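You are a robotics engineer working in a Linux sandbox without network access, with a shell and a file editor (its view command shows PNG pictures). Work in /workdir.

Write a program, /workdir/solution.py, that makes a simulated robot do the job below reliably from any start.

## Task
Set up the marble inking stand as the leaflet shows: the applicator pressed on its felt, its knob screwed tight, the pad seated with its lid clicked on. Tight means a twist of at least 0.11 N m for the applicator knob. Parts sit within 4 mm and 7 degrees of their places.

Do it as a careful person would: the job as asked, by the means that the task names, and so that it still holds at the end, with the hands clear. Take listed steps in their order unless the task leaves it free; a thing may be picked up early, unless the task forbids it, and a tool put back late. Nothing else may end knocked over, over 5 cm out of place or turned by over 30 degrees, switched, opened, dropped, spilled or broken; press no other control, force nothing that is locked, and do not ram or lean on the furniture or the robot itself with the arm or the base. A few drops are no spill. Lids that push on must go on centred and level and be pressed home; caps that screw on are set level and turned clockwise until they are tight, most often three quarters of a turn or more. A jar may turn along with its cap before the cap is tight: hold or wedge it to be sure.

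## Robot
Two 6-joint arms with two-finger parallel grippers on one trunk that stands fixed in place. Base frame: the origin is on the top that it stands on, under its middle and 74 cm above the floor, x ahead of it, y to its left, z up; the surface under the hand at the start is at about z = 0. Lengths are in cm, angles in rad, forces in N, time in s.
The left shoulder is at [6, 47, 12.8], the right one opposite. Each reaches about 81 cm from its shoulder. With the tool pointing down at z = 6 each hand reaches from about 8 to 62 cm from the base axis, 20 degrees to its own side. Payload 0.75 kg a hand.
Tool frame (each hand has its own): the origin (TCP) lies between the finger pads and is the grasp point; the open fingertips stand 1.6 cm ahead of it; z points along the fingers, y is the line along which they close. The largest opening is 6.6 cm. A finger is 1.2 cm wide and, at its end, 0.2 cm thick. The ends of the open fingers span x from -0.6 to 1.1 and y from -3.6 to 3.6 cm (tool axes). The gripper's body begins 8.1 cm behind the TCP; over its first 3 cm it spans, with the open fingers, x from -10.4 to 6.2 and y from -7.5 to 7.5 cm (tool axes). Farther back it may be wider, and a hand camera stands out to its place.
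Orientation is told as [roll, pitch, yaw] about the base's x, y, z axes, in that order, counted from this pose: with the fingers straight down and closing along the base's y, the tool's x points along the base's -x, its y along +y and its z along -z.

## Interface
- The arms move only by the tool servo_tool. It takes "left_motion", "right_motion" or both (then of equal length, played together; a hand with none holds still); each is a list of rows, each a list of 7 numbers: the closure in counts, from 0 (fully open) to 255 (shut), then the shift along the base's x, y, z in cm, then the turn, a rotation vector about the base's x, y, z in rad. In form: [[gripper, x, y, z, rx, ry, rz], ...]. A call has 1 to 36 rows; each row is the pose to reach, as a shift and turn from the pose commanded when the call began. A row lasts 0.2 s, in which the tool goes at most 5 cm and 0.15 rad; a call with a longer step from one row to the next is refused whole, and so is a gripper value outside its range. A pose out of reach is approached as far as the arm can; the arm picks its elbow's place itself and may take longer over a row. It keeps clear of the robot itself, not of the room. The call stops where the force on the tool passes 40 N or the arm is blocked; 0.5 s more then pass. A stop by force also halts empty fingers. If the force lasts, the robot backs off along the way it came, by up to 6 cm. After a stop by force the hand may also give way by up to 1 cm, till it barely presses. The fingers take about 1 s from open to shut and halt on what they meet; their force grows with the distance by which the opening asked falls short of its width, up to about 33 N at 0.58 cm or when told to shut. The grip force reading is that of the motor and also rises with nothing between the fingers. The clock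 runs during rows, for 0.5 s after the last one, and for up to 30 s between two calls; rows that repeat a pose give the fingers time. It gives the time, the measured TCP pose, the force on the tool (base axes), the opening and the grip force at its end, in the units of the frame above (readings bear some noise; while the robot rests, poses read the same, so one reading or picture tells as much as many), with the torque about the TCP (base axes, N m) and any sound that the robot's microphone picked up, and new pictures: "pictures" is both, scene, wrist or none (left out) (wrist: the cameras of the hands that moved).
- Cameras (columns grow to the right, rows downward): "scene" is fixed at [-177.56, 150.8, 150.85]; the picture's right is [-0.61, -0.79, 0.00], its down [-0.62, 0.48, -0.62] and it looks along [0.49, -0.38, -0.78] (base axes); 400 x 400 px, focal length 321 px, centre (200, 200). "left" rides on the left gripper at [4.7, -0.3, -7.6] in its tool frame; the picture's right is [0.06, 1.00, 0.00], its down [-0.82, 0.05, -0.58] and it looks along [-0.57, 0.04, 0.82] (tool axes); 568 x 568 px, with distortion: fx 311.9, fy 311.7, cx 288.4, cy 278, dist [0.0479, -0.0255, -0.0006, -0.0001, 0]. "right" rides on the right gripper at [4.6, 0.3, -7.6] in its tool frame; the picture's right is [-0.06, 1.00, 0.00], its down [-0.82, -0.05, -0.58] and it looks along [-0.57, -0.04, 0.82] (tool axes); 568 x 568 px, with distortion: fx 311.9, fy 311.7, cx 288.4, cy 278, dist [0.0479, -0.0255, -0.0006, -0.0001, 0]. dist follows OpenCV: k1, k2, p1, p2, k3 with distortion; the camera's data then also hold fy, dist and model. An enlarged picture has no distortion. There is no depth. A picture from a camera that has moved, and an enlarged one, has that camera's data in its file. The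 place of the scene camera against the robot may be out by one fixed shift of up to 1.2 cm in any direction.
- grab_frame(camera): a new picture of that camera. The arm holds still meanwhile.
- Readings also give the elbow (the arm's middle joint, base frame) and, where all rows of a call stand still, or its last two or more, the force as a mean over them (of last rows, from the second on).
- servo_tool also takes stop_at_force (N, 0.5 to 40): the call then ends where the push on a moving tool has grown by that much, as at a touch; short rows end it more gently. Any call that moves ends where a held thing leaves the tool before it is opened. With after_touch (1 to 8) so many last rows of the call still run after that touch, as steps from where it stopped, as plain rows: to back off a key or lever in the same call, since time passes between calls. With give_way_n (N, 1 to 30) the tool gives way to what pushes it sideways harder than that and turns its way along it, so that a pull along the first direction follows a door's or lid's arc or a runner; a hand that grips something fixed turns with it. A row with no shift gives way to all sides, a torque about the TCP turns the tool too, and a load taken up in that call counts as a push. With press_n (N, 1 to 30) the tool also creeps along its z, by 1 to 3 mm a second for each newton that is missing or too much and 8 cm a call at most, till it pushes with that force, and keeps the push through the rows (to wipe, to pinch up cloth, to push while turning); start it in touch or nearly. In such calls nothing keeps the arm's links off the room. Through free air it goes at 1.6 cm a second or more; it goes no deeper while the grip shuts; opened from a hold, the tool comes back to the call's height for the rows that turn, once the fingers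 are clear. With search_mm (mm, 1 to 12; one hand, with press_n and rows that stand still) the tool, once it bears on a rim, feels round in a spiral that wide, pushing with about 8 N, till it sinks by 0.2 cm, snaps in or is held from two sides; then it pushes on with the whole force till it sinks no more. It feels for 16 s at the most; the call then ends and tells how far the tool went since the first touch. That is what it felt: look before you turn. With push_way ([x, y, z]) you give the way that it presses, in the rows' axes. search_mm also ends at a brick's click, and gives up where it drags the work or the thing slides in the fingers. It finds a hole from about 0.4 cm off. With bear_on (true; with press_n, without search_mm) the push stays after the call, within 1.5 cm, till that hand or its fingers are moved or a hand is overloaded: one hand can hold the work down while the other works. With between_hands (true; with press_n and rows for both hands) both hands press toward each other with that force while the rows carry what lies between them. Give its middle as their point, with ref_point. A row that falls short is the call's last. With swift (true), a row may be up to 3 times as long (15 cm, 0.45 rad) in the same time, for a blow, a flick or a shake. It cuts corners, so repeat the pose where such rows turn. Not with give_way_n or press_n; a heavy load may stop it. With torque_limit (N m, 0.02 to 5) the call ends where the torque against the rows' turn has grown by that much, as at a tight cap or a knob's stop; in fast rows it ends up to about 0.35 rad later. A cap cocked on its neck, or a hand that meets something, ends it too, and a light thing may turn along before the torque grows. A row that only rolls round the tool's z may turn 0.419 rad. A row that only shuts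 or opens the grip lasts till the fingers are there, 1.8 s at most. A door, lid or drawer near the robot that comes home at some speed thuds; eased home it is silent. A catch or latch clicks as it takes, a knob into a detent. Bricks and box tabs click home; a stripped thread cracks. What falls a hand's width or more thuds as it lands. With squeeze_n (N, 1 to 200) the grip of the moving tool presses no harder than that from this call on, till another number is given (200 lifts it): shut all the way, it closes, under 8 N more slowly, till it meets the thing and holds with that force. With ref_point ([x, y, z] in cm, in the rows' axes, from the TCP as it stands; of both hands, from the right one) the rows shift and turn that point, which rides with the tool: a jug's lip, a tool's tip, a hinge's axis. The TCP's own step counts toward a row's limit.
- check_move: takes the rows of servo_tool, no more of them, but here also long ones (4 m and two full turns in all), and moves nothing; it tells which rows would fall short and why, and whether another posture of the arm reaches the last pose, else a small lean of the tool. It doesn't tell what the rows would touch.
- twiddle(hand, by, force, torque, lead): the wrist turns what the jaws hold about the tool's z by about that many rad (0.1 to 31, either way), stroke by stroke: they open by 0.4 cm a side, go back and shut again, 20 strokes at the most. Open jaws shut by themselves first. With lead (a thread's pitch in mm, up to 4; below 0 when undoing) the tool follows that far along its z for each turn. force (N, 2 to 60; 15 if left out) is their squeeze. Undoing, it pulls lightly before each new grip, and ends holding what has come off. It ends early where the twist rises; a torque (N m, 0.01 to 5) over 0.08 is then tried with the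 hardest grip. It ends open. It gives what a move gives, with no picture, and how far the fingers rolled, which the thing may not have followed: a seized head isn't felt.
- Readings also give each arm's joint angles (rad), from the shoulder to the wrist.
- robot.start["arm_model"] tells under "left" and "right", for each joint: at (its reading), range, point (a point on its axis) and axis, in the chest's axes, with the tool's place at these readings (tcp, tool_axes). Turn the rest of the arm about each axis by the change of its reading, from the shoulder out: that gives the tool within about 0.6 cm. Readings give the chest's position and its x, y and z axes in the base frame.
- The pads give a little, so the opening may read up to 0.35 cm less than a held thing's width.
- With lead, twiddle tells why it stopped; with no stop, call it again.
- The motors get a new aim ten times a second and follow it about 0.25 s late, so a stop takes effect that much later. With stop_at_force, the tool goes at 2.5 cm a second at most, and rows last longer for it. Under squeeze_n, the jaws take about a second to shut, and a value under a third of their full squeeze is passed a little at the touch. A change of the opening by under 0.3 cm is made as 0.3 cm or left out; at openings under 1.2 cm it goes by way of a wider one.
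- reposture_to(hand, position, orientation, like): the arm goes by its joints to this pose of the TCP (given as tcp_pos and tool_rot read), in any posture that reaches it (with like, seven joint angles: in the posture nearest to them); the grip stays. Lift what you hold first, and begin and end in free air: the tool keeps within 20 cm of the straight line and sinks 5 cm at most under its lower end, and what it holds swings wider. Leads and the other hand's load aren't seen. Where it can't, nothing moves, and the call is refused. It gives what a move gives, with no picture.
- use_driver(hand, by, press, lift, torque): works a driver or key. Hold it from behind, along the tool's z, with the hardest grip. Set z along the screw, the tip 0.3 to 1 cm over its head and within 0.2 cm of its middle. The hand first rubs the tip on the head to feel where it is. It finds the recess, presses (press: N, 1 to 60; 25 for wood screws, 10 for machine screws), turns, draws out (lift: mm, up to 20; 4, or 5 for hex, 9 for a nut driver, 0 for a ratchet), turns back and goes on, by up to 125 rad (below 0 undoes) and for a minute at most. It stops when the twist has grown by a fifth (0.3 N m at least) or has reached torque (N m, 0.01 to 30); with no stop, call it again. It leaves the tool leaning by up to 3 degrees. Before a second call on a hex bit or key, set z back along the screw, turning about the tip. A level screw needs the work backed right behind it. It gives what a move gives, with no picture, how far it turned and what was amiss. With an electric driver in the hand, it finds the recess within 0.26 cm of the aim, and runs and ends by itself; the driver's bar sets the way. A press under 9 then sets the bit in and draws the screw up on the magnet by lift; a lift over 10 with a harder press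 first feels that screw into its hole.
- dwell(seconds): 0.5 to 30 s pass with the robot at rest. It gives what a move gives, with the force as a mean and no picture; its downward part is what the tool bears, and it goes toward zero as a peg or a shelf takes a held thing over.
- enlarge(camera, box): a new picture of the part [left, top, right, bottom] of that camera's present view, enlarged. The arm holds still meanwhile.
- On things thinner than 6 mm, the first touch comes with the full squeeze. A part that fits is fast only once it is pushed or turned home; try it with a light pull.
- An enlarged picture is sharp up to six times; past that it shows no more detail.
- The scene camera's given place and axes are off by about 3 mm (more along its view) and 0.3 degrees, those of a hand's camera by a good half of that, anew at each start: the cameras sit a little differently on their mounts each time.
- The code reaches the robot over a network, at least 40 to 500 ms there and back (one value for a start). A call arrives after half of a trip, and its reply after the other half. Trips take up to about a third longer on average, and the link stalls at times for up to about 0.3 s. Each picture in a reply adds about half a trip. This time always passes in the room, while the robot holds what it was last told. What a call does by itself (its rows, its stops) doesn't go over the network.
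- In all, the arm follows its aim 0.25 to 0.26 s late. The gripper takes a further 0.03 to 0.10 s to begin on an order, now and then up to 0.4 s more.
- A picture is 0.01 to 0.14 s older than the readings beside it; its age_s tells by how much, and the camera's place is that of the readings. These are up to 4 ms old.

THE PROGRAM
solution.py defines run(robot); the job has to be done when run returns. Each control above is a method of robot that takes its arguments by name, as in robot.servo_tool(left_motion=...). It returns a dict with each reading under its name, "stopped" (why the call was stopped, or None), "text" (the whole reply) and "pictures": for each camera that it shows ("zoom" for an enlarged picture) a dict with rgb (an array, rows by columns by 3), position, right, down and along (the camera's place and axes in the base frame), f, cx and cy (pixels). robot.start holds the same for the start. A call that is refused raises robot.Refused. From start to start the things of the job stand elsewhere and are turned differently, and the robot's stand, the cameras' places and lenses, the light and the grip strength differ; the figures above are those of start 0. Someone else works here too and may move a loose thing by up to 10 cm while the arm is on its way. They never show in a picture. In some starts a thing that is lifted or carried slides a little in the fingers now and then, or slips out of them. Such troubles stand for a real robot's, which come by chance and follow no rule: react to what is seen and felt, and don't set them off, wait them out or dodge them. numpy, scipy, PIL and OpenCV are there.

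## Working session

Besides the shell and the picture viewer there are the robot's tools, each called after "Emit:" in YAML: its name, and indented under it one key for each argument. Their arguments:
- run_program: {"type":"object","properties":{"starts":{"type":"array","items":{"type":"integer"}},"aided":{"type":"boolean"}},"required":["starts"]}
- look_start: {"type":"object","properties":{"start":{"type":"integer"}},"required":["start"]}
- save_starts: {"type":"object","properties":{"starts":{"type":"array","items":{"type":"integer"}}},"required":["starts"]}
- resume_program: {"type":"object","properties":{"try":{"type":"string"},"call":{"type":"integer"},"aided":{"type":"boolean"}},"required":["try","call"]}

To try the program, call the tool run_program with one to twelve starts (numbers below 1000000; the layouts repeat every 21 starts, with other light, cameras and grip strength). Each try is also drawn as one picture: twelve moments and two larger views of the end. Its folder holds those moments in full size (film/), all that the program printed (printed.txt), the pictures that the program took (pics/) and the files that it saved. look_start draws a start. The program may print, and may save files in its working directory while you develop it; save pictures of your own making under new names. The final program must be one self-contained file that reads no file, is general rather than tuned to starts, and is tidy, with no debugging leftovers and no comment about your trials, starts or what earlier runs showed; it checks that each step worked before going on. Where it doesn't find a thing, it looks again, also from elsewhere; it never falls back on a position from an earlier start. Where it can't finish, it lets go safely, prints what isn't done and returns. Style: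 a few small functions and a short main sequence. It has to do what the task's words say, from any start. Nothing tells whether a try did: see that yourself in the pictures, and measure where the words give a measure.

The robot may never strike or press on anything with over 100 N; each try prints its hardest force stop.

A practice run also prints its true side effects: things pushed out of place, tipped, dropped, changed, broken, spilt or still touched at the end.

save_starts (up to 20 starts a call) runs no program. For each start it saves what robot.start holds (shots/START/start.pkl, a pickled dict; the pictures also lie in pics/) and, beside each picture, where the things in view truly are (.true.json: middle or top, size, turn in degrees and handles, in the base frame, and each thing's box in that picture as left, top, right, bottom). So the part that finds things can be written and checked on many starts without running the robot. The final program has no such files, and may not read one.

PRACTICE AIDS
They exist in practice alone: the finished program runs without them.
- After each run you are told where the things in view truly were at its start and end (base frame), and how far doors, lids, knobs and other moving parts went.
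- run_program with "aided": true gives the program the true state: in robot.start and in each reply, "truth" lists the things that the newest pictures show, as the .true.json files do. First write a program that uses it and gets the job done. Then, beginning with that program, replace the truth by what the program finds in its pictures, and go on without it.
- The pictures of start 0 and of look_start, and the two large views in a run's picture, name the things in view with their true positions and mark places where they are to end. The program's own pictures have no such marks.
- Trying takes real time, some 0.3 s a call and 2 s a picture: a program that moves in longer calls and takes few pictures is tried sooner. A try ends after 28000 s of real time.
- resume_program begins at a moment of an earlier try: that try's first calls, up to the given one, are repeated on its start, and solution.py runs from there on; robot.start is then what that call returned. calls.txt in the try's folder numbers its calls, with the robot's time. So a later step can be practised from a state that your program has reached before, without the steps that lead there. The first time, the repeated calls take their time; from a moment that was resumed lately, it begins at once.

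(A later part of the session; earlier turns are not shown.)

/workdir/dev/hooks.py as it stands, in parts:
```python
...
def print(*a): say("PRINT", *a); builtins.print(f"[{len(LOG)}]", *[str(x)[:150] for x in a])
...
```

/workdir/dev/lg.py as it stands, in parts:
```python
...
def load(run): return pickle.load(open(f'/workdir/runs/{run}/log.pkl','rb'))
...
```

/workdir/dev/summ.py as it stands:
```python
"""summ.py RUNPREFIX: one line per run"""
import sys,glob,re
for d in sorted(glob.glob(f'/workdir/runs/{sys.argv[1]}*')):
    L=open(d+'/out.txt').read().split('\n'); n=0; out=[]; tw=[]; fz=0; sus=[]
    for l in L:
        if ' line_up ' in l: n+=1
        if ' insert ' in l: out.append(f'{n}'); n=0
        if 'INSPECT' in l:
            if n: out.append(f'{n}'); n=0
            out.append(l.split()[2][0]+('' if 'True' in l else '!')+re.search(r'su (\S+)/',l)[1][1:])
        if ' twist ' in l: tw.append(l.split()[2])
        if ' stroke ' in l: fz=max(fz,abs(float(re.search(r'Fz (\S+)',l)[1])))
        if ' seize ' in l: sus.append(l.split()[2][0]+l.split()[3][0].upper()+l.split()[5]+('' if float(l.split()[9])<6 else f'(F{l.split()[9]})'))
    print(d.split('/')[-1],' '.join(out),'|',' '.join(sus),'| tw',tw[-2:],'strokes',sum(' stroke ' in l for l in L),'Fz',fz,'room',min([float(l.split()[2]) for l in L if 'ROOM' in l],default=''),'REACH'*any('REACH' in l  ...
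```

```bash
cd /workdir && python3 dev/summ.py 042 | cut -c1-220
```

```text
042_start105 3 f.00 3 b.88 3 b.96 2 p.82 2 l.00 | fL2 kL33 kL20 bL12 kL4(F6.8) pR3 lR1(F9.8) | tw ['0.168', '0.213'] strokes 9 Fz 10.7 room   real time 286 cpu 19 robot 794.0
042_start109 2 f.00 2 b.84 2 b.94 4 p.94 3 l.86 | fL1 kL17 bL3(F7.2) kR4 pR3(F6.7) lR9 | tw ['0.161', '0.205'] strokes 11 Fz 6.1 room   real time 241 cpu 15 robot 670.0
042_start110 4 f.00 9 b.88 3 b.80 4 p!.79 p!.81 4 p.79 2 l.90 | fL1 kL4 kL39 bL16 kR4 pR5 pR1(F8.4) lR15(F6.0) | tw ['0.012', '0.206'] strokes 9 Fz 10.5 room   real time 314 cpu 22 robot 794.3
  File "/workdir/dev/summ.py", line 13, in <module>
    if ' seize ' in l: sus.append(l.split()[2][0]+l.split()[3][0].upper()+l.split()[5]+('' if float(l.split()[9])<6 else f'(F{l.split()[9]})'))
                                                                          ~~~~~~~~~^^^
IndexError: list index out of range
```

```bash
cd /workdir
python3 - <<'E'
s=open('dev/summ.py').read()
s=s.replace("if ' seize ' in l:","if '  seize ' in l and 'lean' in l:")
open('dev/summ.py','w').write(s)
E
python3 dev/summ.py 042 | cut -c1-200 | tail -5;  awk -F'[][]' '$2>=268 && $2<=345' runs/042_start110/out.txt | cut -c1-170; echo;  awk -F'[][]' '$2>=250 && $2<=280' runs/042_start123/out.txt | cut -c1-170
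```

```text
042_start112 2 f.00 3 b.90 3 b.94 4 p.86 2 l.76 | fL1 kL29 kL26 bL2(F6.5) kR1 pR1(F8.2) lR12 | tw ['0.156', '0.22'] strokes 12 Fz 5.7 room -0.3  real time 273 cpu 15 robot 739.6
042_start121 3 f.00 4 4 b.90 3 b.99 6 p.90 5 l.00 | fL2 kL3 kL22 bL9 kR1 pR9(F7.2) pR5 lR1 | tw ['0.051', '0.242'] strokes 9 Fz 10.0 room 0.1  real time 315 cpu 17 robot 808.1
042_start122 2 f.00 8 b.89 3 b.95 11 p.75 6 l.83 | fL2 kL31 bL6 kL1 pR11 lR11 | tw ['0.147', '0.227'] strokes 9 Fz 10.7 room   real time 308 cpu 17 robot 846.1
042_start123 3 f.00 3 b.97 3 b.93 2 p.85 3 l.00 | fL3 kL29 kL24 bL7 kR1(F8.1) pR1 pR1(F6.9) lR8 | tw ['0.137', '0.183'] strokes 11 Fz 7.3 room -2.0  real time 276 cpu 16 robot 736.1
042_start124 8 f.00 3 b.87 5 b.90 9 p.75 3 l.00 | fL1(F7.3) kL29 bL20(F7.2) kL3 pR15 lR5(F6.7) | tw ['0.093', '0.207'] strokes 9 Fz 11.6 room   real time 293 cpu 16 robot 811.4
[268] INSPECT block True [ 1.4 -0.8  1.3] tilt 2.5 su 0.80/0.67 true [ 0.8 -0.3 -0.5 -2.   0. ]
[270]   locate pad 4 [  5.7 -16.2   0.9] lean 10 su 0.78/1.00 [([5.4, -14.9, 1.7], 8)]
[270]   LOCATED pad (array([  5.7, -16.2,   0.9]), 10) ([5.4, -14.9, 1.7], 8)
[274]    take pad moved [ 1.4 -2.  -2.9 -1.1 -2.2  0.1] su 0.77/1.00 at [  0.1   1.1 106. ]
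[277]    take pad moved [ 0.2 -1.7  0.3  1.3  0.3 -0.3] su 0.91/1.00 at [ 2.6 -1.3 62.1]
[279]    take pad moved [ 0.8 -1.   0.6  0.4  0.  -0. ] su 0.93/1.00 at [ 0.2 -0.  32.3]
[281]   seize pad right lean 5 w 5.08 Fz 4.6 [-5.3 -0.5  8.1]
[283]    hold pad [ 0.   0.2 -0.4  0.9 -0.1  0.2] su 0.94/0.91 w 5.08 tips [-5.3 -0.   8.5]
[289]    line_up [-1.1 -3.3 -0.  -0.7 -0.2  0.3] st 0.92/0.35 est [ 1.1  3.3 24. ] true [ 0.6  2.9 24.   0.   1. ] Fz 2.0
[291]    line_up [ 1.5 -0.8 -1.7 -0.4  0.2 -0.1] st 0.64/0.33 est [-1.5  0.8  7.3] true [-0.5  0.3  7.   0.   1. ] Fz 2.9
[293]    line_up [ 0.4  1.7 -0.4 -0.3 -0.2  0.1] st 0.61/0.34 est [-0.4 -1.7  8.6] true [ 1.1 -1.2  8.   0.   2. ] Fz 1.0
[295]    line_up [-0.3 -0.3  0.6 -0.   0.  -0.2] st 0.63/0.34 est [0.3 0.3 9.6] true [1.7 0.1 9.  0.  2. ] Fz 2.1
[297]    insert [ 0.6  0.2  0.4 -0.  -0.1  0. ] st 0.79/0.25 est [-0.6 -0.2  0.4] true [ 0.8 -0.2 -0.   0.   1. ] Fz 6.1
[303] INSPECT pad False [-3.4  1.1 -3.1] tilt 1.5 su 0.79/1.00 true [ 0.4  0.7 -0.   0.   0. ]
[303] PRINT pad: the pad does not sit in its place
[305] stand right [21.7 -3.   0.5  0.1  0.1  2.8] 0.80/0.88
[305] INSPECT pad False [-0.6  1.4 -0.5] tilt 7.7 su 0.81/0.90 true [ 0.4  0.7 -0.   0.   0. ]
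[307]   locate pad 4 [18.7 -1.4  1.7] lean 11 su 0.78/1.00 [([18.7, -0.6, 2.6], 0)]
[307]   locate pad 13 [15.8 -1.3 -3. ] lean 9 su 0.52/1.00 [([18.7, -0.6, 2.6], 0)]
[307]   locate pad 13 [18.7 -1.4  1.8] lean 11 su 0.79/1.00 [([18.7, -0.6, 2.6], 0)]
[307]   LOCATED pad (array([18.8, -1.6,  2.2]), 5) ([18.7, -0.6, 2.6], 0)
[311]    take pad moved [-0.2 -1.3  0.3 -7.4  1.3 -0.9] su 0.74/1.00 at [ 2.2 -3.1 96.7]
[314]    take pad moved [ 1.3  0.2 -8.   3.4 -5.5 -0.3] su 0.80/1.00 at [-0.2 -0.1 69.7]
[316]    take pad moved [ 0.9 -1.7  0.6  0.3  2.2 -0.5] su 0.79/1.00 at [-3.3 -1.7 30.5]
[318]    take pad moved [-0.8  0.2  0.1  0.7 -1.5  0.2] su 0.94/1.00 at [ 1.9  1.  31.5]
[320]    take pad moved [-0.1 -0.   0.8  0.3  0.9  0.3] su 0.84/1.00 at [ 0.   1.1 30.4]
[322]   seize pad right lean 1 w 5.08 Fz 8.4 [-4.4 -0.7  9.3]
[324]    hold pad [ 0.   0.  -0.2  0.2 -0.3  0. ] su 0.79/0.93 w 5.08 tips [-4.3  0.   9.5]
[327]    hold pad [-0.7  0.  -2.3 -0.4  1.1 -0.1] su 0.87/0.93 w 5.08 tips [-3.8 -0.1 11.7]
[329]    line_up [-0.1 -3.8  2.7 -1.9  1.1  0.4] st 0.96/0.33 est [ 0.1  3.8 26.7] true [ 0.2  3.8 27.   1.   2. ] Fz 1.8
[331]    line_up [-0.6 -0.7  0.2 -0.6  0.3  0.4] st 0.95/0.25 est [0.6 0.7 9.2] true [ 0.4  0.7 10.   1.   0. ] Fz 2.1
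[333]    line_up [-0.9  0.   0.2 -0.1  0.2 -0.2] st 0.95/0.24 est [ 0.9 -0.   9.2] true [ 0.4  0.7 10.   0.   1. ] Fz 2.4
[335]    line_up [-0.3  0.3 -0.8 -0.   0.   0.2] st 0.94/0.24 est [ 0.3 -0.3  8.2] true [ 0.8 -0.2  9.   1.   1. ] Fz 2.3
[337]    insert [-0.2 -0.5 -0.9 -0.1 -0.   0.2] st 0.94/0.24 est [ 0.2  0.5 -0.9] true [ 0.4  0.7 -0.   1.   1. ] Fz 8.3
[343] INSPECT pad True [1.1 0.2 1.4] tilt 3.2 su 0.79/1.00 true [ 0.4  0.7 -0.   1.   0. ]

[252]    twist 0.137 q7 1.91
[257]    twist 0.183 q7 1.94
[261] INSPECT block True [ 0.2  0.4 -0.1] tilt 0.7 su 0.93/0.69 true [ 0.1  0.2 -0.5 -2.   0. ]
[263]   locate pad 4 [ 10.3 -19.3   1. ] lean 1 su 0.83/1.00 [([10.6, -19.6, 2.0], 0)]
[263]   LOCATED pad (array([ 10.3, -19.3,   1. ]), 1) ([10.6, -19.6, 2.0], 0)
[267]    take pad moved [ 0.6 -0.7 -0.6  0.1  0.5 -0. ] su 0.89/1.00 at [  0.   -5.2 102.9]
[270]    take pad moved [16.4 -0.9  1.   0.   2.  -0.4] su 0.27/1.00 at [-16.2  -1.6  60.7]
[270]   seize pad right lean 1 w 6.55 Fz 2.8 None
[270] PRINT pad: the pad has moved
[273] stand right [18.4  0.7  0.2  0.  -0.   0.7] 0.85/0.91
[275]   locate pad 4 [ 13.8 -23.    1.8] lean 0 su 0.87/0.86 [([14.7, -23.3, 2.0], 0)]
[277]   locate pad 4 [ 14.4 -23.    0.9] lean 3 su 0.88/1.00 [([14.7, -23.3, 2.0], 0)]
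[277]   LOCATED pad (array([ 14.4, -23. ,   0.9]), 3) ([14.7, -23.3, 2.0], 0)
```

```bash
cd /workdir && grep -B2 -A2 ROOM runs/042_start123/out.txt | cut -c1-170 | head -24; python3 dev/show.py 042_start110 289 291 295 303 305 343 size=430 cols=3
```

```text
[58]   seize knob left lean 29 w 2.64 Fz -0.3 [ 3.3 -1.5 28. ]
[60]    hold knob [-2.4  0.6 -0.6  3.1  8.5  0. ] su 0.75/0.72 w 2.64 tips [ 1.6  0.3 29.2]
[60]    ROOM -2.0 set_down carry
[63]    ROOM -1.9 turn_knob_up set_down
[65]    set_down [-68.6  16.1 -21.8  -1.5  -0.2   0.8] st 0.99/0.42 est [ 31.5 -11.1  54.4] true [47.7  0.8 40.5 86.  81. ] Fz 2.4
[67]    set_down [-25.    6.5 -16.4   0.3  -1.3   0.2] st 0.97/0.46 est [ 45.2 -14.3  11.8] true [61.4 -3.2 -1.5 81.  79. ] Fz -1.3
[70]    set_down [-18.2  -0.6   0.8   0.1   0.9  -0.2] st 0.98/0.42 est [ 64.2 -11.6   6.8] true [ 81.1  -0.5  -7.5 -90.   83. ] Fz 1.9
[74]    ROOM -0.4 locate look_over
[76]   locate knob 4 [21.   0.9  3. ] lean 82 su 0.79/1.00 [([21.7, 1.9, 2.7], 76)]
[76]   LOCATED knob (array([21. ,  0.9,  3. ]), 82) ([21.7, 1.9, 2.7], 76)
```

View /tmp/m.png

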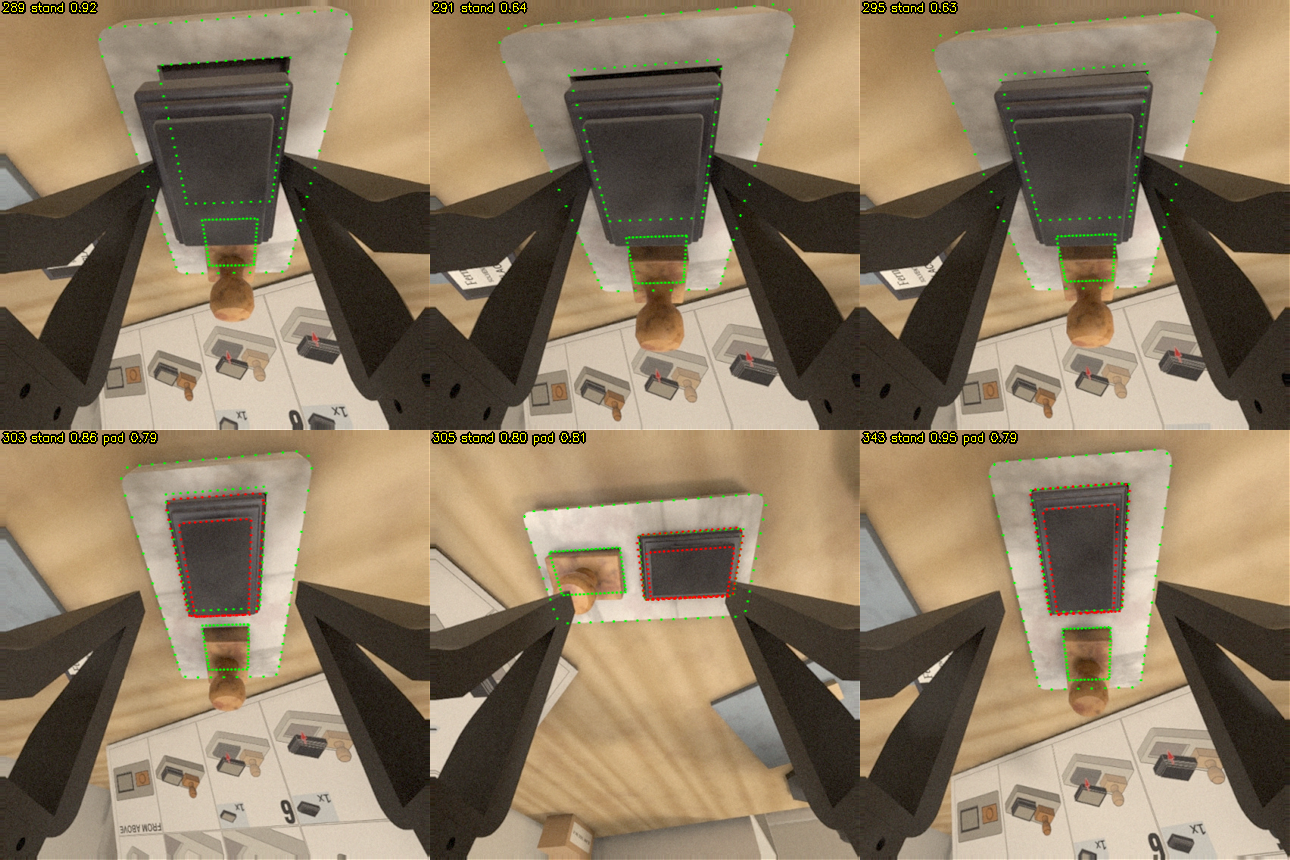

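Emit:
run_program:
  starts: [106,107,108,111,113,114,115,116,117,118,119,120]
  aided: true

```text
start 106: the program ran to its end; ended at 766 s after 343 calls; force stops 0; side effects: none; picture: runs/043_start106/film.png
truly, at the start (base frame, cm): marble inking stand middle [21.2, 0.2, 1.1], turned -90.0 degrees; applicator block middle [2.0, 23.7, 1.5], turned -114.0 degrees; small solvent pad middle [5.1, -19.2, 1.9], turned 155.0 degrees; solvent pad lid middle [21.4, -22.0, 1.5], turned -151.0 degrees; craft foil roll middle [68.0, -53.0, 7.5], turned 90.0 degrees; applicator parts board middle [17.5, 21.0, 0.8], turned -89.0 degrees; solvent pad board middle [13.4, -27.0, 0.4], turned -98.0 degrees; blank tag carton middle [67.0, 48.0, 3.0], turned -98.0 degrees
truly, at the end (base frame, cm): marble inking stand middle [21.2, 0.2, 1.1], turned -90.0 degrees; applicator block middle [21.2, 4.9, 3.2], turned -92.0 degrees; applicator knob middle [21.2, 4.9, 5.7], turned -143.0 degrees; solvent pad lid middle [21.3, -3.4, 3.5], turned -90.0 degrees; solvent pad board middle [13.4, -27.0, 0.4], turned -98.0 degrees; applicator parts board middle [17.5, 21.0, 0.8], turned -89.0 degrees; inking leaflet middle [49.0, 1.3, 13.3], turned -96.0 degrees
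[343] The inking stand is set up.

start 107: the program ran to its end; ended at 769 s after 335 calls; force stops 0; side effects: none; picture: runs/043_start107/film.png
truly, at the start (base frame, cm): marble inking stand middle [20.0, -4.2, 1.1], turned -148.0 degrees; applicator block middle [25.6, 15.3, 2.1], turned 161.0 degrees; small solvent pad middle [5.2, -27.0, 1.8], turned -19.0 degrees; applicator knob middle [17.6, 32.5, 2.2], turned 8.0 degrees; solvent pad lid middle [19.3, -19.3, 1.5], turned -29.0 degrees; craft foil roll middle [68.0, -53.0, 7.5], turned 90.0 degrees; applicator parts board middle [15.9, 25.7, 0.8], turned -86.0 degrees; solvent pad board middle [15.6, -25.9, 0.4], turned -94.0 degrees; inking leaflet middle [48.9, -6.0, 13.3], turned -110.0 degrees
truly, at the end (base frame, cm): marble inking stand middle [19.7, -3.6, 1.1], turned -146.0 degrees; white blending felt middle [23.7, -1.0, 1.6], turned -148.0 degrees; applicator block middle [23.6, -0.9, 3.2], turned 32.0 degrees; small solvent pad middle [16.7, -5.6, 2.6], turned -145.0 degrees; applicator knob middle [23.6, -0.9, 5.7], turned 163.0 degrees; solvent pad lid middle [16.7, -5.6, 3.5], turned -145.0 degrees; solvent pad board middle [15.6, -25.9, 0.4], turned -94.0 degrees; applicator parts board middle [15.9, 25.7, 0.8], turned -86.0 degrees; inking leaflet middle [48.9, -6.0, 13.3], turned -110.0 degrees
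[335] The inking stand is set up.

start 108: the program ran to its end; ended at 758 s after 344 calls; force stops 0; side effects: none; picture: runs/043_start108/film.png
truly, at the start (base frame, cm): marble inking stand middle [20.2, -1.3, 1.1], turned -129.0 degrees; applicator block middle [28.4, 22.3, 2.0], turned 107.0 degrees; small solvent pad middle [12.4, -17.7, 2.0], turned -74.0 degrees; solvent pad lid middle [22.8, -31.8, 1.5], turned 122.0 degrees; inking leaflet middle [46.9, -7.7, 13.3], turned -103.0 degrees; applicator parts board middle [16.6, 26.9, 0.8], turned -73.0 degrees; solvent pad board middle [15.7, -27.6, 0.4], turned -116.0 degrees
truly, at the end (base frame, cm): marble inking stand middle [19.9, -0.9, 1.1], turned -128.0 degrees; applicator block middle [22.8, 2.8, 3.2], turned -130.0 degrees; applicator knob middle [22.8, 2.8, 5.7], turned -103.0 degrees; solvent pad lid middle [17.7, -3.8, 3.5], turned 52.0 degrees; solvent pad board middle [15.7, -27.6, 0.4], turned -116.0 degrees; applicator parts board middle [16.5, 26.9, 0.8], turned -73.0 degrees; inking leaflet middle [46.9, -7.7, 13.3], turned -103.0 degrees
[344] The inking stand is set up.

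start 111: the program ran to its end; ended at 628 s after 294 calls; force stops 0; side effects: none; picture: runs/043_start111/film.png
truly, at the start (base frame, cm): marble inking stand middle [22.5, 5.4, 1.1], turned 21.0 degrees; applicator block middle [26.9, 28.5, 1.5], turned 77.0 degrees; solvent pad lid middle [28.0, -22.1, 1.2], turned 92.0 degrees; craft foil roll middle [68.0, -53.0, 7.5], turned 90.0 degrees; solvent pad board middle [15.8, -25.1, 0.4], turned -104.0 degrees; applicator parts board middle [12.4, 26.0, 0.8], turned -91.0 degrees; blank tag carton middle [67.0, 48.0, 3.0], turned -98.0 degrees
truly, at the end (base frame, cm): marble inking stand middle [22.2, 6.2, 1.1], turned 18.0 degrees; applicator block middle [17.7, 4.8, 3.2], turned 16.0 degrees; applicator knob middle [17.7, 4.8, 5.7], turned -115.0 degrees; solvent pad board middle [15.8, -25.1, 0.4], turned -104.0 degrees; applicator parts board middle [12.4, 26.0, 0.8], turned -91.0 degrees; inking leaflet middle [49.2, 6.3, 13.3], turned -98.0 degrees
[294] The inking stand is set up.

start 113: the program ran to its end; ended at 894 s after 384 calls; force stops 0; side effects: none; picture: runs/043_start113/film.png
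truly, at the start (base frame, cm): marble inking stand middle [18.8, 4.7, 1.1], turned -14.0 degrees; white blending felt middle [10.0, 20.8, 1.8], turned -78.0 degrees; applicator block middle [17.3, 26.2, 2.3], turned -62.0 degrees; small solvent pad middle [17.2, -18.1, 2.0], turned 56.0 degrees; applicator knob middle [12.9, 32.6, 2.2], turned 178.0 degrees; solvent pad lid middle [4.2, -18.6, 1.1], turned 132.0 degrees; craft foil roll middle [68.0, -53.0, 7.5], turned 90.0 degrees; blank tag carton middle [67.0, 48.0, 3.0], turned -98.0 degrees; applicator parts board middle [13.2, 26.1, 0.8], turned -78.0 degrees; solvent pad board middle [18.1, -19.1, 0.4], turned -59.0 degrees; inking leaflet middle [47.4, 1.0, 13.3], turned -100.0 degrees
truly, at the end (base frame, cm): marble inking stand middle [18.8, 4.6, 1.1], turned -14.0 degrees; applicator block middle [14.3, 5.8, 3.2], turned -16.0 degrees; applicator knob middle [14.3, 5.8, 5.7], turned -60.0 degrees; solvent pad lid middle [22.2, 3.7, 3.5], turned 166.0 degrees; solvent pad board middle [18.1, -19.1, 0.4], turned -59.0 degrees; applicator parts board middle [13.2, 26.1, 0.8], turned -78.0 degrees; inking leaflet middle [47.4, 1.0, 13.3], turned -100.0 degrees
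[384] The inking stand is set up.

start 114: the program ran to its end; ended at 797 s after 336 calls; force stops 0; side effects: none; picture: runs/043_start114/film.png
truly, at the start (base frame, cm): marble inking stand middle [16.7, 1.9, 1.1], turned -49.0 degrees; white blending felt middle [20.8, -20.1, 1.8], turned 83.0 degrees; applicator block middle [24.2, -29.8, 2.3], turned 11.0 degrees; small solvent pad middle [26.8, 27.1, 2.0], turned 158.0 degrees; solvent pad lid middle [26.9, 16.0, 1.5], turned -1.0 degrees; applicator parts board middle [16.1, -24.1, 0.8], turned 83.0 degrees; solvent pad board middle [18.3, 23.3, 0.4], turned 90.0 degrees
truly, at the end (base frame, cm): marble inking stand middle [16.8, 2.0, 1.1], turned -50.0 degrees; white blending felt middle [13.7, 5.6, 1.6], turned -52.0 degrees; applicator block middle [13.7, 5.6, 3.2], turned 128.0 degrees; applicator knob middle [13.7, 5.6, 5.7], turned -79.0 degrees; solvent pad lid middle [19.1, -0.8, 3.5], turned -50.0 degrees; solvent pad board middle [18.3, 23.3, 0.4], turned 90.0 degrees; applicator parts board middle [16.1, -24.1, 0.8], turned 83.0 degrees
[50] knob: the knob has moved
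[336] The inking stand is set up.

start 115: the program ran to its end; ended at 641 s after 294 calls; force stops 0; side effects: none; picture: runs/043_start115/film.png
truly, at the start (base frame, cm): marble inking stand middle [19.9, 3.0, 1.1], turned -143.0 degrees; applicator block middle [6.6, 23.8, 1.9], turned 46.0 degrees; small solvent pad middle [4.5, -15.2, 1.6], turned -167.0 degrees; solvent pad lid middle [21.8, -21.7, 1.5], turned -145.0 degrees; craft foil roll middle [68.0, -53.0, 7.5], turned 90.0 degrees; applicator parts board middle [18.3, 25.1, 0.8], turned -89.0 degrees; solvent pad board middle [14.8, -27.1, 0.4], turned -104.0 degrees; inking leaflet middle [47.0, -8.8, 13.3], turned -106.0 degrees
truly, at the end (base frame, cm): marble inking stand middle [19.6, 3.4, 1.1], turned -141.0 degrees; applicator block middle [23.3, 6.4, 3.2], turned 37.0 degrees; applicator knob middle [23.3, 6.4, 5.7], turned 140.0 degrees; solvent pad lid middle [16.8, 1.1, 3.5], turned -141.0 degrees; applicator parts board middle [18.3, 25.1, 0.8], turned -89.0 degrees; solvent pad board middle [14.8, -27.1, 0.4], turned -104.0 degrees; inking leaflet middle [47.0, -8.8, 13.3], turned -106.0 degrees
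[294] The inking stand is set up.

start 116: the program ran to its end; ended at 870 s after 350 calls; force stops 0; side effects: none; picture: runs/043_start116/film.png
truly, at the start (base frame, cm): marble inking stand middle [18.8, 0.4, 1.1], turned 41.0 degrees; applicator block middle [2.6, 22.4, 1.5], turned -76.0 degrees; solvent pad lid middle [27.7, -20.6, 0.7], turned -25.0 degrees; craft foil roll middle [68.0, -53.0, 7.5], turned 90.0 degrees; applicator parts board middle [16.6, 22.3, 0.8], turned -85.0 degrees; solvent pad board middle [10.4, -24.9, 0.4], turned -86.0 degrees; blank tag carton middle [67.0, 48.0, 3.0], turned -98.0 degrees; inking leaflet middle [45.2, -5.4, 13.3], turned -94.0 degrees
truly, at the end (base frame, cm): marble inking stand middle [18.8, 0.1, 1.1], turned 40.0 degrees; applicator block middle [15.2, -2.8, 3.2], turned 38.0 degrees; applicator knob middle [15.2, -2.8, 5.7], turned -74.0 degrees; solvent pad lid middle [21.6, 2.6, 3.5], turned 40.0 degrees; applicator parts board middle [16.6, 22.3, 0.8], turned -85.0 degrees; solvent pad board middle [10.4, -24.9, 0.4], turned -86.0 degrees; inking leaflet middle [45.2, -5.4, 13.3], turned -94.0 degrees; orange album tag middle [31.8, 35.1, -21.3], turned -90.0 degrees
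[350] The inking stand is set up.

start 117: the program ran to its end; ended at 759 s after 359 calls; force stops 1, the hardest at 41 N; side effects: none; picture: runs/043_start117/film.png
truly, at the start (base frame, cm): marble inking stand middle [16.8, -2.8, 1.1], turned -90.0 degrees; solvent pad lid middle [-3.3, -21.9, 1.5], turned -19.0 degrees; craft foil roll middle [63.0, -58.0, 7.5], turned 90.0 degrees; blank tag carton middle [62.0, 43.0, 3.0], turned -98.0 degrees; inking leaflet middle [43.5, -4.7, 13.3], turned -99.0 degrees
truly, at the end (base frame, cm): marble inking stand middle [16.9, -2.8, 1.1], turned -90.0 degrees; applicator block middle [16.9, 2.0, 3.2], turned 88.0 degrees; small solvent pad middle [16.9, -6.5, 2.6], turned 90.0 degrees; applicator knob middle [16.9, 1.9, 5.7], turned -140.0 degrees; solvent pad lid middle [16.9, -6.5, 3.5], turned -91.0 degrees; solvent pad board middle [4.3, -26.6, 0.4], turned -92.0 degrees; applicator parts board middle [7.8, 19.9, 0.8], turned -95.0 degrees; inking leaflet middle [43.5, -4.7, 13.3], turned -99.0 degrees
[103] block: the left arm was stopped: stopped in row 6 (left hand): the force on the tool passed its limit at 41 N (the readings are from after the stop); 
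[359] The inking stand is set up.

start 118: the program ran to its end; ended at 564 s after 236 calls; force stops 0; side effects: stand knob is still touched; picture: runs/043_start118/film.png
truly, at the start (base frame, cm): marble inking stand middle [20.8, 3.2, 1.1], turned -145.0 degrees; applicator block middle [27.8, 26.3, 2.3], turned -62.0 degrees; small solvent pad middle [2.0, -28.2, 2.0], turned -117.0 degrees; solvent pad lid middle [20.6, -15.8, 1.2], turned -178.0 degrees; craft foil roll middle [68.0, -53.0, 7.5], turned 90.0 degrees; applicator parts board middle [19.4, 24.7, 0.8], turned -87.0 degrees; inking leaflet middle [48.4, 5.7, 13.3], turned -108.0 degrees; solvent pad board middle [9.4, -23.7, 0.4], turned -112.0 degrees
truly, at the end (base frame, cm): marble inking stand middle [20.6, 3.5, 1.1], turned -143.0 degrees; applicator block middle [24.4, 6.3, 3.2], turned -145.0 degrees; small solvent pad middle [2.0, -28.2, 2.0], turned -117.0 degrees; applicator knob middle [24.4, 6.3, 5.7], turned -129.0 degrees; solvent pad lid middle [20.6, -15.8, 1.2], turned -178.0 degrees; applicator parts board middle [19.4, 24.7, 0.8], turned -87.0 degrees; inking leaflet middle [48.4, 5.7, 13.3], turned -108.0 degrees; solvent pad board middle [9.4, -23.7, 0.4], turned -112.0 degrees; frame bar board middle [38.0, 26.5, -30.6], turned -90.0 degrees
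**options)
                   ~~~~~~~~~~~~~~~~~~~~~^^^^^^^^^^^^^^^^^^^^^^^^^^^^^^^^^^^^^^^^^^^^^^^^^
  File "solution.py", line 1235, in call
    if s.slow >= 3: raise KeyboardInterrupt("slow simulator")
                    ^^^^^^^^^^^^^^^^^^^^^^^^^^^^^^^^^^^^^^^^^
KeyboardInterrupt: slow simulator

start 119: the program ran to its end; ended at 688 s after 315 calls; force stops 0; side effects: none; picture: runs/043_start119/film.png
truly, at the start (base frame, cm): marble inking stand middle [20.2, -1.1, 1.1], turned 3.0 degrees; applicator block middle [21.2, 17.3, 2.3], turned -122.0 degrees; small solvent pad middle [26.3, -35.9, 1.2], turned 78.0 degrees; applicator knob middle [20.6, 27.0, 2.2], turned -57.0 degrees; solvent pad lid middle [2.1, -18.8, 1.1], turned 116.0 degrees; craft foil roll middle [68.0, -53.0, 7.5], turned 90.0 degrees; applicator parts board middle [14.8, 25.4, 0.8], turned -86.0 degrees; inking leaflet middle [49.2, 11.6, 13.3], turned -93.0 degrees; solvent pad board middle [13.6, -23.8, 0.4], turned -100.0 degrees
truly, at the end (base frame, cm): marble inking stand middle [20.2, -0.4, 1.1], turned 0.0 degrees; applicator block middle [15.5, -0.4, 3.2], turned -2.0 degrees; applicator knob middle [15.5, -0.4, 5.7], turned -1.0 degrees; solvent pad lid middle [23.8, -0.4, 3.5], turned -180.0 degrees; applicator parts board middle [14.8, 25.4, 0.8], turned -86.0 degrees; solvent pad board middle [13.6, -23.8, 0.4], turned -100.0 degrees; inking leaflet middle [49.2, 11.6, 13.3], turned -93.0 degrees
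[237] pad: the pad has moved
[315] The inking stand is set up.

start 120: the program ran to its end; ended at 302 s after 146 calls; force stops 0; side effects: none; picture: runs/043_start120/film.png
truly, at the start (base frame, cm): marble inking stand middle [23.7, 0.4, 1.1], turned 84.0 degrees; applicator block middle [2.3, 22.2, 1.9], turned -17.0 degrees; small solvent pad middle [21.0, -26.0, 2.0], turned 179.0 degrees; solvent pad lid middle [23.9, -17.4, 1.3], turned -176.0 degrees; inking leaflet middle [46.2, 7.5, 13.3], turned -87.0 degrees; applicator parts board middle [15.1, 24.2, 0.8], turned -111.0 degrees; solvent pad board middle [14.3, -24.7, 0.4], turned -112.0 degrees; blank tag carton middle [67.0, 48.0, 3.0], turned -98.0 degrees
truly, at the end (base frame, cm): marble inking stand middle [23.4, 0.9, 1.1], turned 83.0 degrees; white blending felt middle [22.9, -3.5, 1.6], turned 83.0 degrees; applicator block middle [23.0, -3.6, 3.2], turned -97.0 degrees; small solvent pad middle [21.0, -26.0, 2.0], turned 179.0 degrees; applicator knob middle [23.9, 4.6, 3.3], turned 154.0 degrees; solvent pad lid middle [23.9, -17.4, 1.3], turned -176.0 degrees; applicator parts board middle [15.1, 24.2, 0.8], turned -111.0 degrees; solvent pad board middle [14.3, -24.7, 0.4], turned -112.0 degrees; inking leaflet middle [46.2, 7.5, 13.3], turned -87.0 degrees
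**options)
                   ~~~~~~~~~~~~~~~~~~~~~^^^^^^^^^^^^^^^^^^^^^^^^^^^^^^^^^^^^^^^^^^^^^^^^^
  File "solution.py", line 1235, in call
    if s.slow >= 3: raise KeyboardInterrupt("slow simulator")
                    ^^^^^^^^^^^^^^^^^^^^^^^^^^^^^^^^^^^^^^^^^
KeyboardInterrupt: slow simulator
```

```bash
cd /workdir; python3 dev/summ.py 043 | cut -c1-190; for s in 118 120; do grep -B3 SLOW runs/043_start$s/out.txt | cut -c1-150; python3 - <<E
import pickle
L=pickle.load(open('runs/043_start$s/log.pkl','rb'))
t=0
for e in L[-14:]:
    print(e['n'],e['call'],round(e['wall'],1),e.get('t'),end=' | ')
print()
E
done; awk -F'[][]' '$2>=85 && $2<=125' runs/043_start117/out.txt | cut -c1-170
```

```text
043_start106 3 f.00 3 b.88 5 b.94 6 p.84 2 l.99 | fL1 kL14 kL24 bL17 kL0 pR6 lR1(F6.5) | tw ['0.175', '0.261'] strokes 9 Fz 10.8 room 0.1  real time 398 cpu 16 robot 766.3
043_start107 3 f.00 6 b.88 3 b.93 5 p.68 4 l.98 | fL3 kL14 kL26 bL11 kR3 pR11 lR2(F7.2) | tw ['0.158', '0.213'] strokes 9 Fz 11.2 room 0.1  real time 403 cpu 16 robot 769.1
043_start108 5 f.00 5 b.92 2 b.96 5 2 p.86 2 l.89 | fL2 kL17 kL28 bL23 kL1 pR1(F7.3) lR1 | tw ['0.167', '0.217'] strokes 9 Fz 10.3 room 0.2  real time 413 cpu 16 robot 757.5
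043_start111 2 f.00 3 b.89 3 b.94 3 p.82 5 l.00 | fL5 kL32 bL2(F11.0) kL6(F6.9) pR11(F6.1) lR11 | tw ['0.168', '0.256'] strokes 9 Fz 11.4 room   real time 329 cpu 14 robot 628.1
043_start113 4 f.00 6 b.90 8 b.93 6 p.80 16 l.78 | fL0 kL33 bL2 kL2 pR2 lR7 | tw ['0.192', '0.259'] strokes 12 Fz 7.6 room   real time 478 cpu 21 robot 893.5
043_start114 2 f.00 5 b.89 2 b.95 3 p.92 4 l.00 | fR1 kR24 kR17(F6.2) bR12 kL5(F7.0) pL10(F6.7) lL11 | tw ['0.175', '0.228'] strokes 12 Fz 8.2 room   real time 399 cpu 16 robot 796.9
043_start115 3 f.00 3 b.91 2 b.88 5 p.90 5 l.89 | fL3 kL44 bL11 kL4(F7.0) pR3 lR2(F6.6) | tw ['-0.01', '0.23'] strokes 9 Fz 11.6 room   real time 330 cpu 13 robot 641.1
043_start116 3 f.00 3 b.85 2 b.93 8 4 p.95 3 l.00 | fL2 kL7 kL23 bL3 kR1(F7.2) pR7 lR9 | tw ['0.209', '0.288'] strokes 9 Fz 11.6 room   real time 436 cpu 17 robot 870.2
043_start117 2 f.00 4 8 b.90 4 b.98 5 p.79 4 l.00 | fL9 kL33 bL10 bL3 kR4(F6.5) pR3 lR4(F6.1) | tw ['0.196', '0.21'] strokes 9 Fz 10.5 room   real time 401 cpu 18 robot 759.1
043_start118 6 f.00 4 8 b.90 4 | fL2 kL26 bL8 kL4 | tw ['0.001', 'steady_twist(hand)'] strokes 9 Fz 9.6 room   real time 440 cpu 12 robot 562.6
043_start119 3 f.00 3 b.91 5 b.90 3 p.81 3 l.85 | fL4 kL34 bL4 kL6(F8.0) pR2 pR2 lR5(F6.2) | tw ['0.019', '0.19'] strokes 9 Fz 10.8 room   real time 354 cpu 18 robot 688.2
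043_start120 3 f.00 10 2 b.83 | fL2 kL40 bL3(F6.3) | tw [] strokes 0 Fz 0 room   real time 331 cpu 10 robot 298.9
[223]    stroke 36 Mz -0.06 Fz -0.3 w 2.66 at [-0.5 -0.3 34.7]
[227]    twist -0.028 q7 -2.18
[232]    twist 0.001 q7 -2.14
[233]   SLOW servo_tool 43
[234]   SLOW servo_tool 43
[235]   SLOW servo_tool 49
222 servo_tool 0.7 548.8 | 223 servo_tool 1.7 551.4 | 224 servo_tool 0.5 552.3 | 225 servo_tool 0.6 553.2 | 226 servo_tool 0.5 554.1 | 227 servo_tool 0.6 555.2 | 228 servo_tool 0.5 556.1 | 229 servo_tool 0.4 557.0 | 230 servo_tool 0.4 557.9 | 231 servo_tool 0.5 558.8 | 232 servo_tool 0.5 559.8 | 233 servo_tool 13.8 560.7 | 234 servo_tool 42.9 561.7 | 235 servo_tool 43.4 562.6 | 
[127]    line_up [-0.3 -0.6  0.7  0.  -0.5 -0.2] st 0.94/0.38 est [-0.3 -0.6  7.2] true [-0.3  0.1  7.5  0.   4. ] Fz 0.8
[129]    insert [-0.4 -0.7  0.7 -0.  -0.2 -0.1] st 0.95/0.38 est [-0.4 -0.7  0.7] true [-0.3  0.1  1.5  0.   4. ] Fz 0.9
[130]   press [-3.2, 6.2, 31.9] 
[142]   SLOW servo_tool 16
[144] INSPECT block True [ 1.  -0.5 -0.3] tilt 1.5 su 0.83/1.00 true [ 1.8 -1.5 -0.5  0.   0. ]
[144]   SLOW servo_tool 98
[145]   SLOW servo_tool 40
132 servo_tool 0.6 278.3 | 133 servo_tool 0.6 279.2 | 134 servo_tool 0.8 280.2 | 135 servo_tool 0.6 281.1 | 136 servo_tool 0.6 282.1 | 137 servo_tool 0.7 283.1 | 138 servo_tool 0.6 284.0 | 139 servo_tool 0.8 285.0 | 140 servo_tool 0.7 285.9 | 141 servo_tool 0.8 287.3 | 142 servo_tool 19.1 289.5 | 143 servo_tool 16.1 290.8 | 144 grab_frame 3.3 None | 145 servo_tool 98.4 298.9 | 
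[85]    take block moved [-1.2  0.9 -1.1 -0.2 -0.5 -0.1] su 0.79/1.00 at [ 0.6 -0.4 32.7]
[87]   seize block left lean 10 w 3.5 Fz 5.8 [ 5.3 -0.2  7.6]
[89]    hold block [-0.1 -0.   0.5 -0.3 -2.1 -0.3] su 0.76/0.82 w 3.5 tips [5.6 0.  7. ]
[94]    line_up [ 4.8  3.5 -4.3 -0.3 -2.3  0.4] st 0.92/0.34 est [-4.8 -3.5 17.2] true [-6.  -3.  17.5  0.   3. ] Fz 2.5
[96]    line_up [-0.9 -0.  -0.2 -0.2 -0.2 -0.1] st 0.92/0.43 est [0.9 0.  6.3] true [0.  0.  5.5 0.  1. ] Fz 3.2
[98]    line_up [-1.5 -0.3  0.  -0.2 -0.2 -0.1] st 0.95/0.43 est [1.5 0.3 6.5] true [0.  1.  6.5 0.  1. ] Fz 2.4
[100]    line_up [-0.5 -0.2 -0.7  0.   0.2  0.1] st 0.93/0.43 est [0.5 0.2 5.8] true [-1.   1.   5.5  0.   0. ] Fz 1.6
[102]    insert [-1.  -0.4 -0.4 -0.1  0.4 -0.1] st 0.93/0.36 est [ 1.   0.4 -0.4] true [ 0.   1.  -0.5  0.   0. ] Fz 7.4
[103]   HEARD None STOP stopped in row 6 (left hand): the force on the tool passed its limit at 41 N (the readings are from after the stop); the commanded pose is now the
[103]   press [-0.6, 2.9, 0.3] 
[103] PRINT block: the left arm was stopped: stopped in row 6 (left hand): the force on the tool passed its limit at 41 N (the readings are from after the stop); the comm
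[114] stand left [17.  -3.5 -0.2  0.  -0.  -1.6] 0.98/0.92
[117]   locate block 4 [23.1 11.4 -0.8] lean 11 su 0.83/1.00 [([23.0, 12.3, 1.8], 0)]
[117]   LOCATED block (array([23.1, 11.4, -0.8]), 11) ([23.0, 12.3, 1.8], 0)
[121]    take block moved [ 2.   1.1 12.1  4.7 -3.5 -1. ] su 0.75/1.00 at [ 0.1  4.1 88.1]
[124]    take block moved [-0.2  1.9 -1.5  4.4 -2.6 -0.4] su 0.77/1.00 at [-0.9  3.9 61.8]
```

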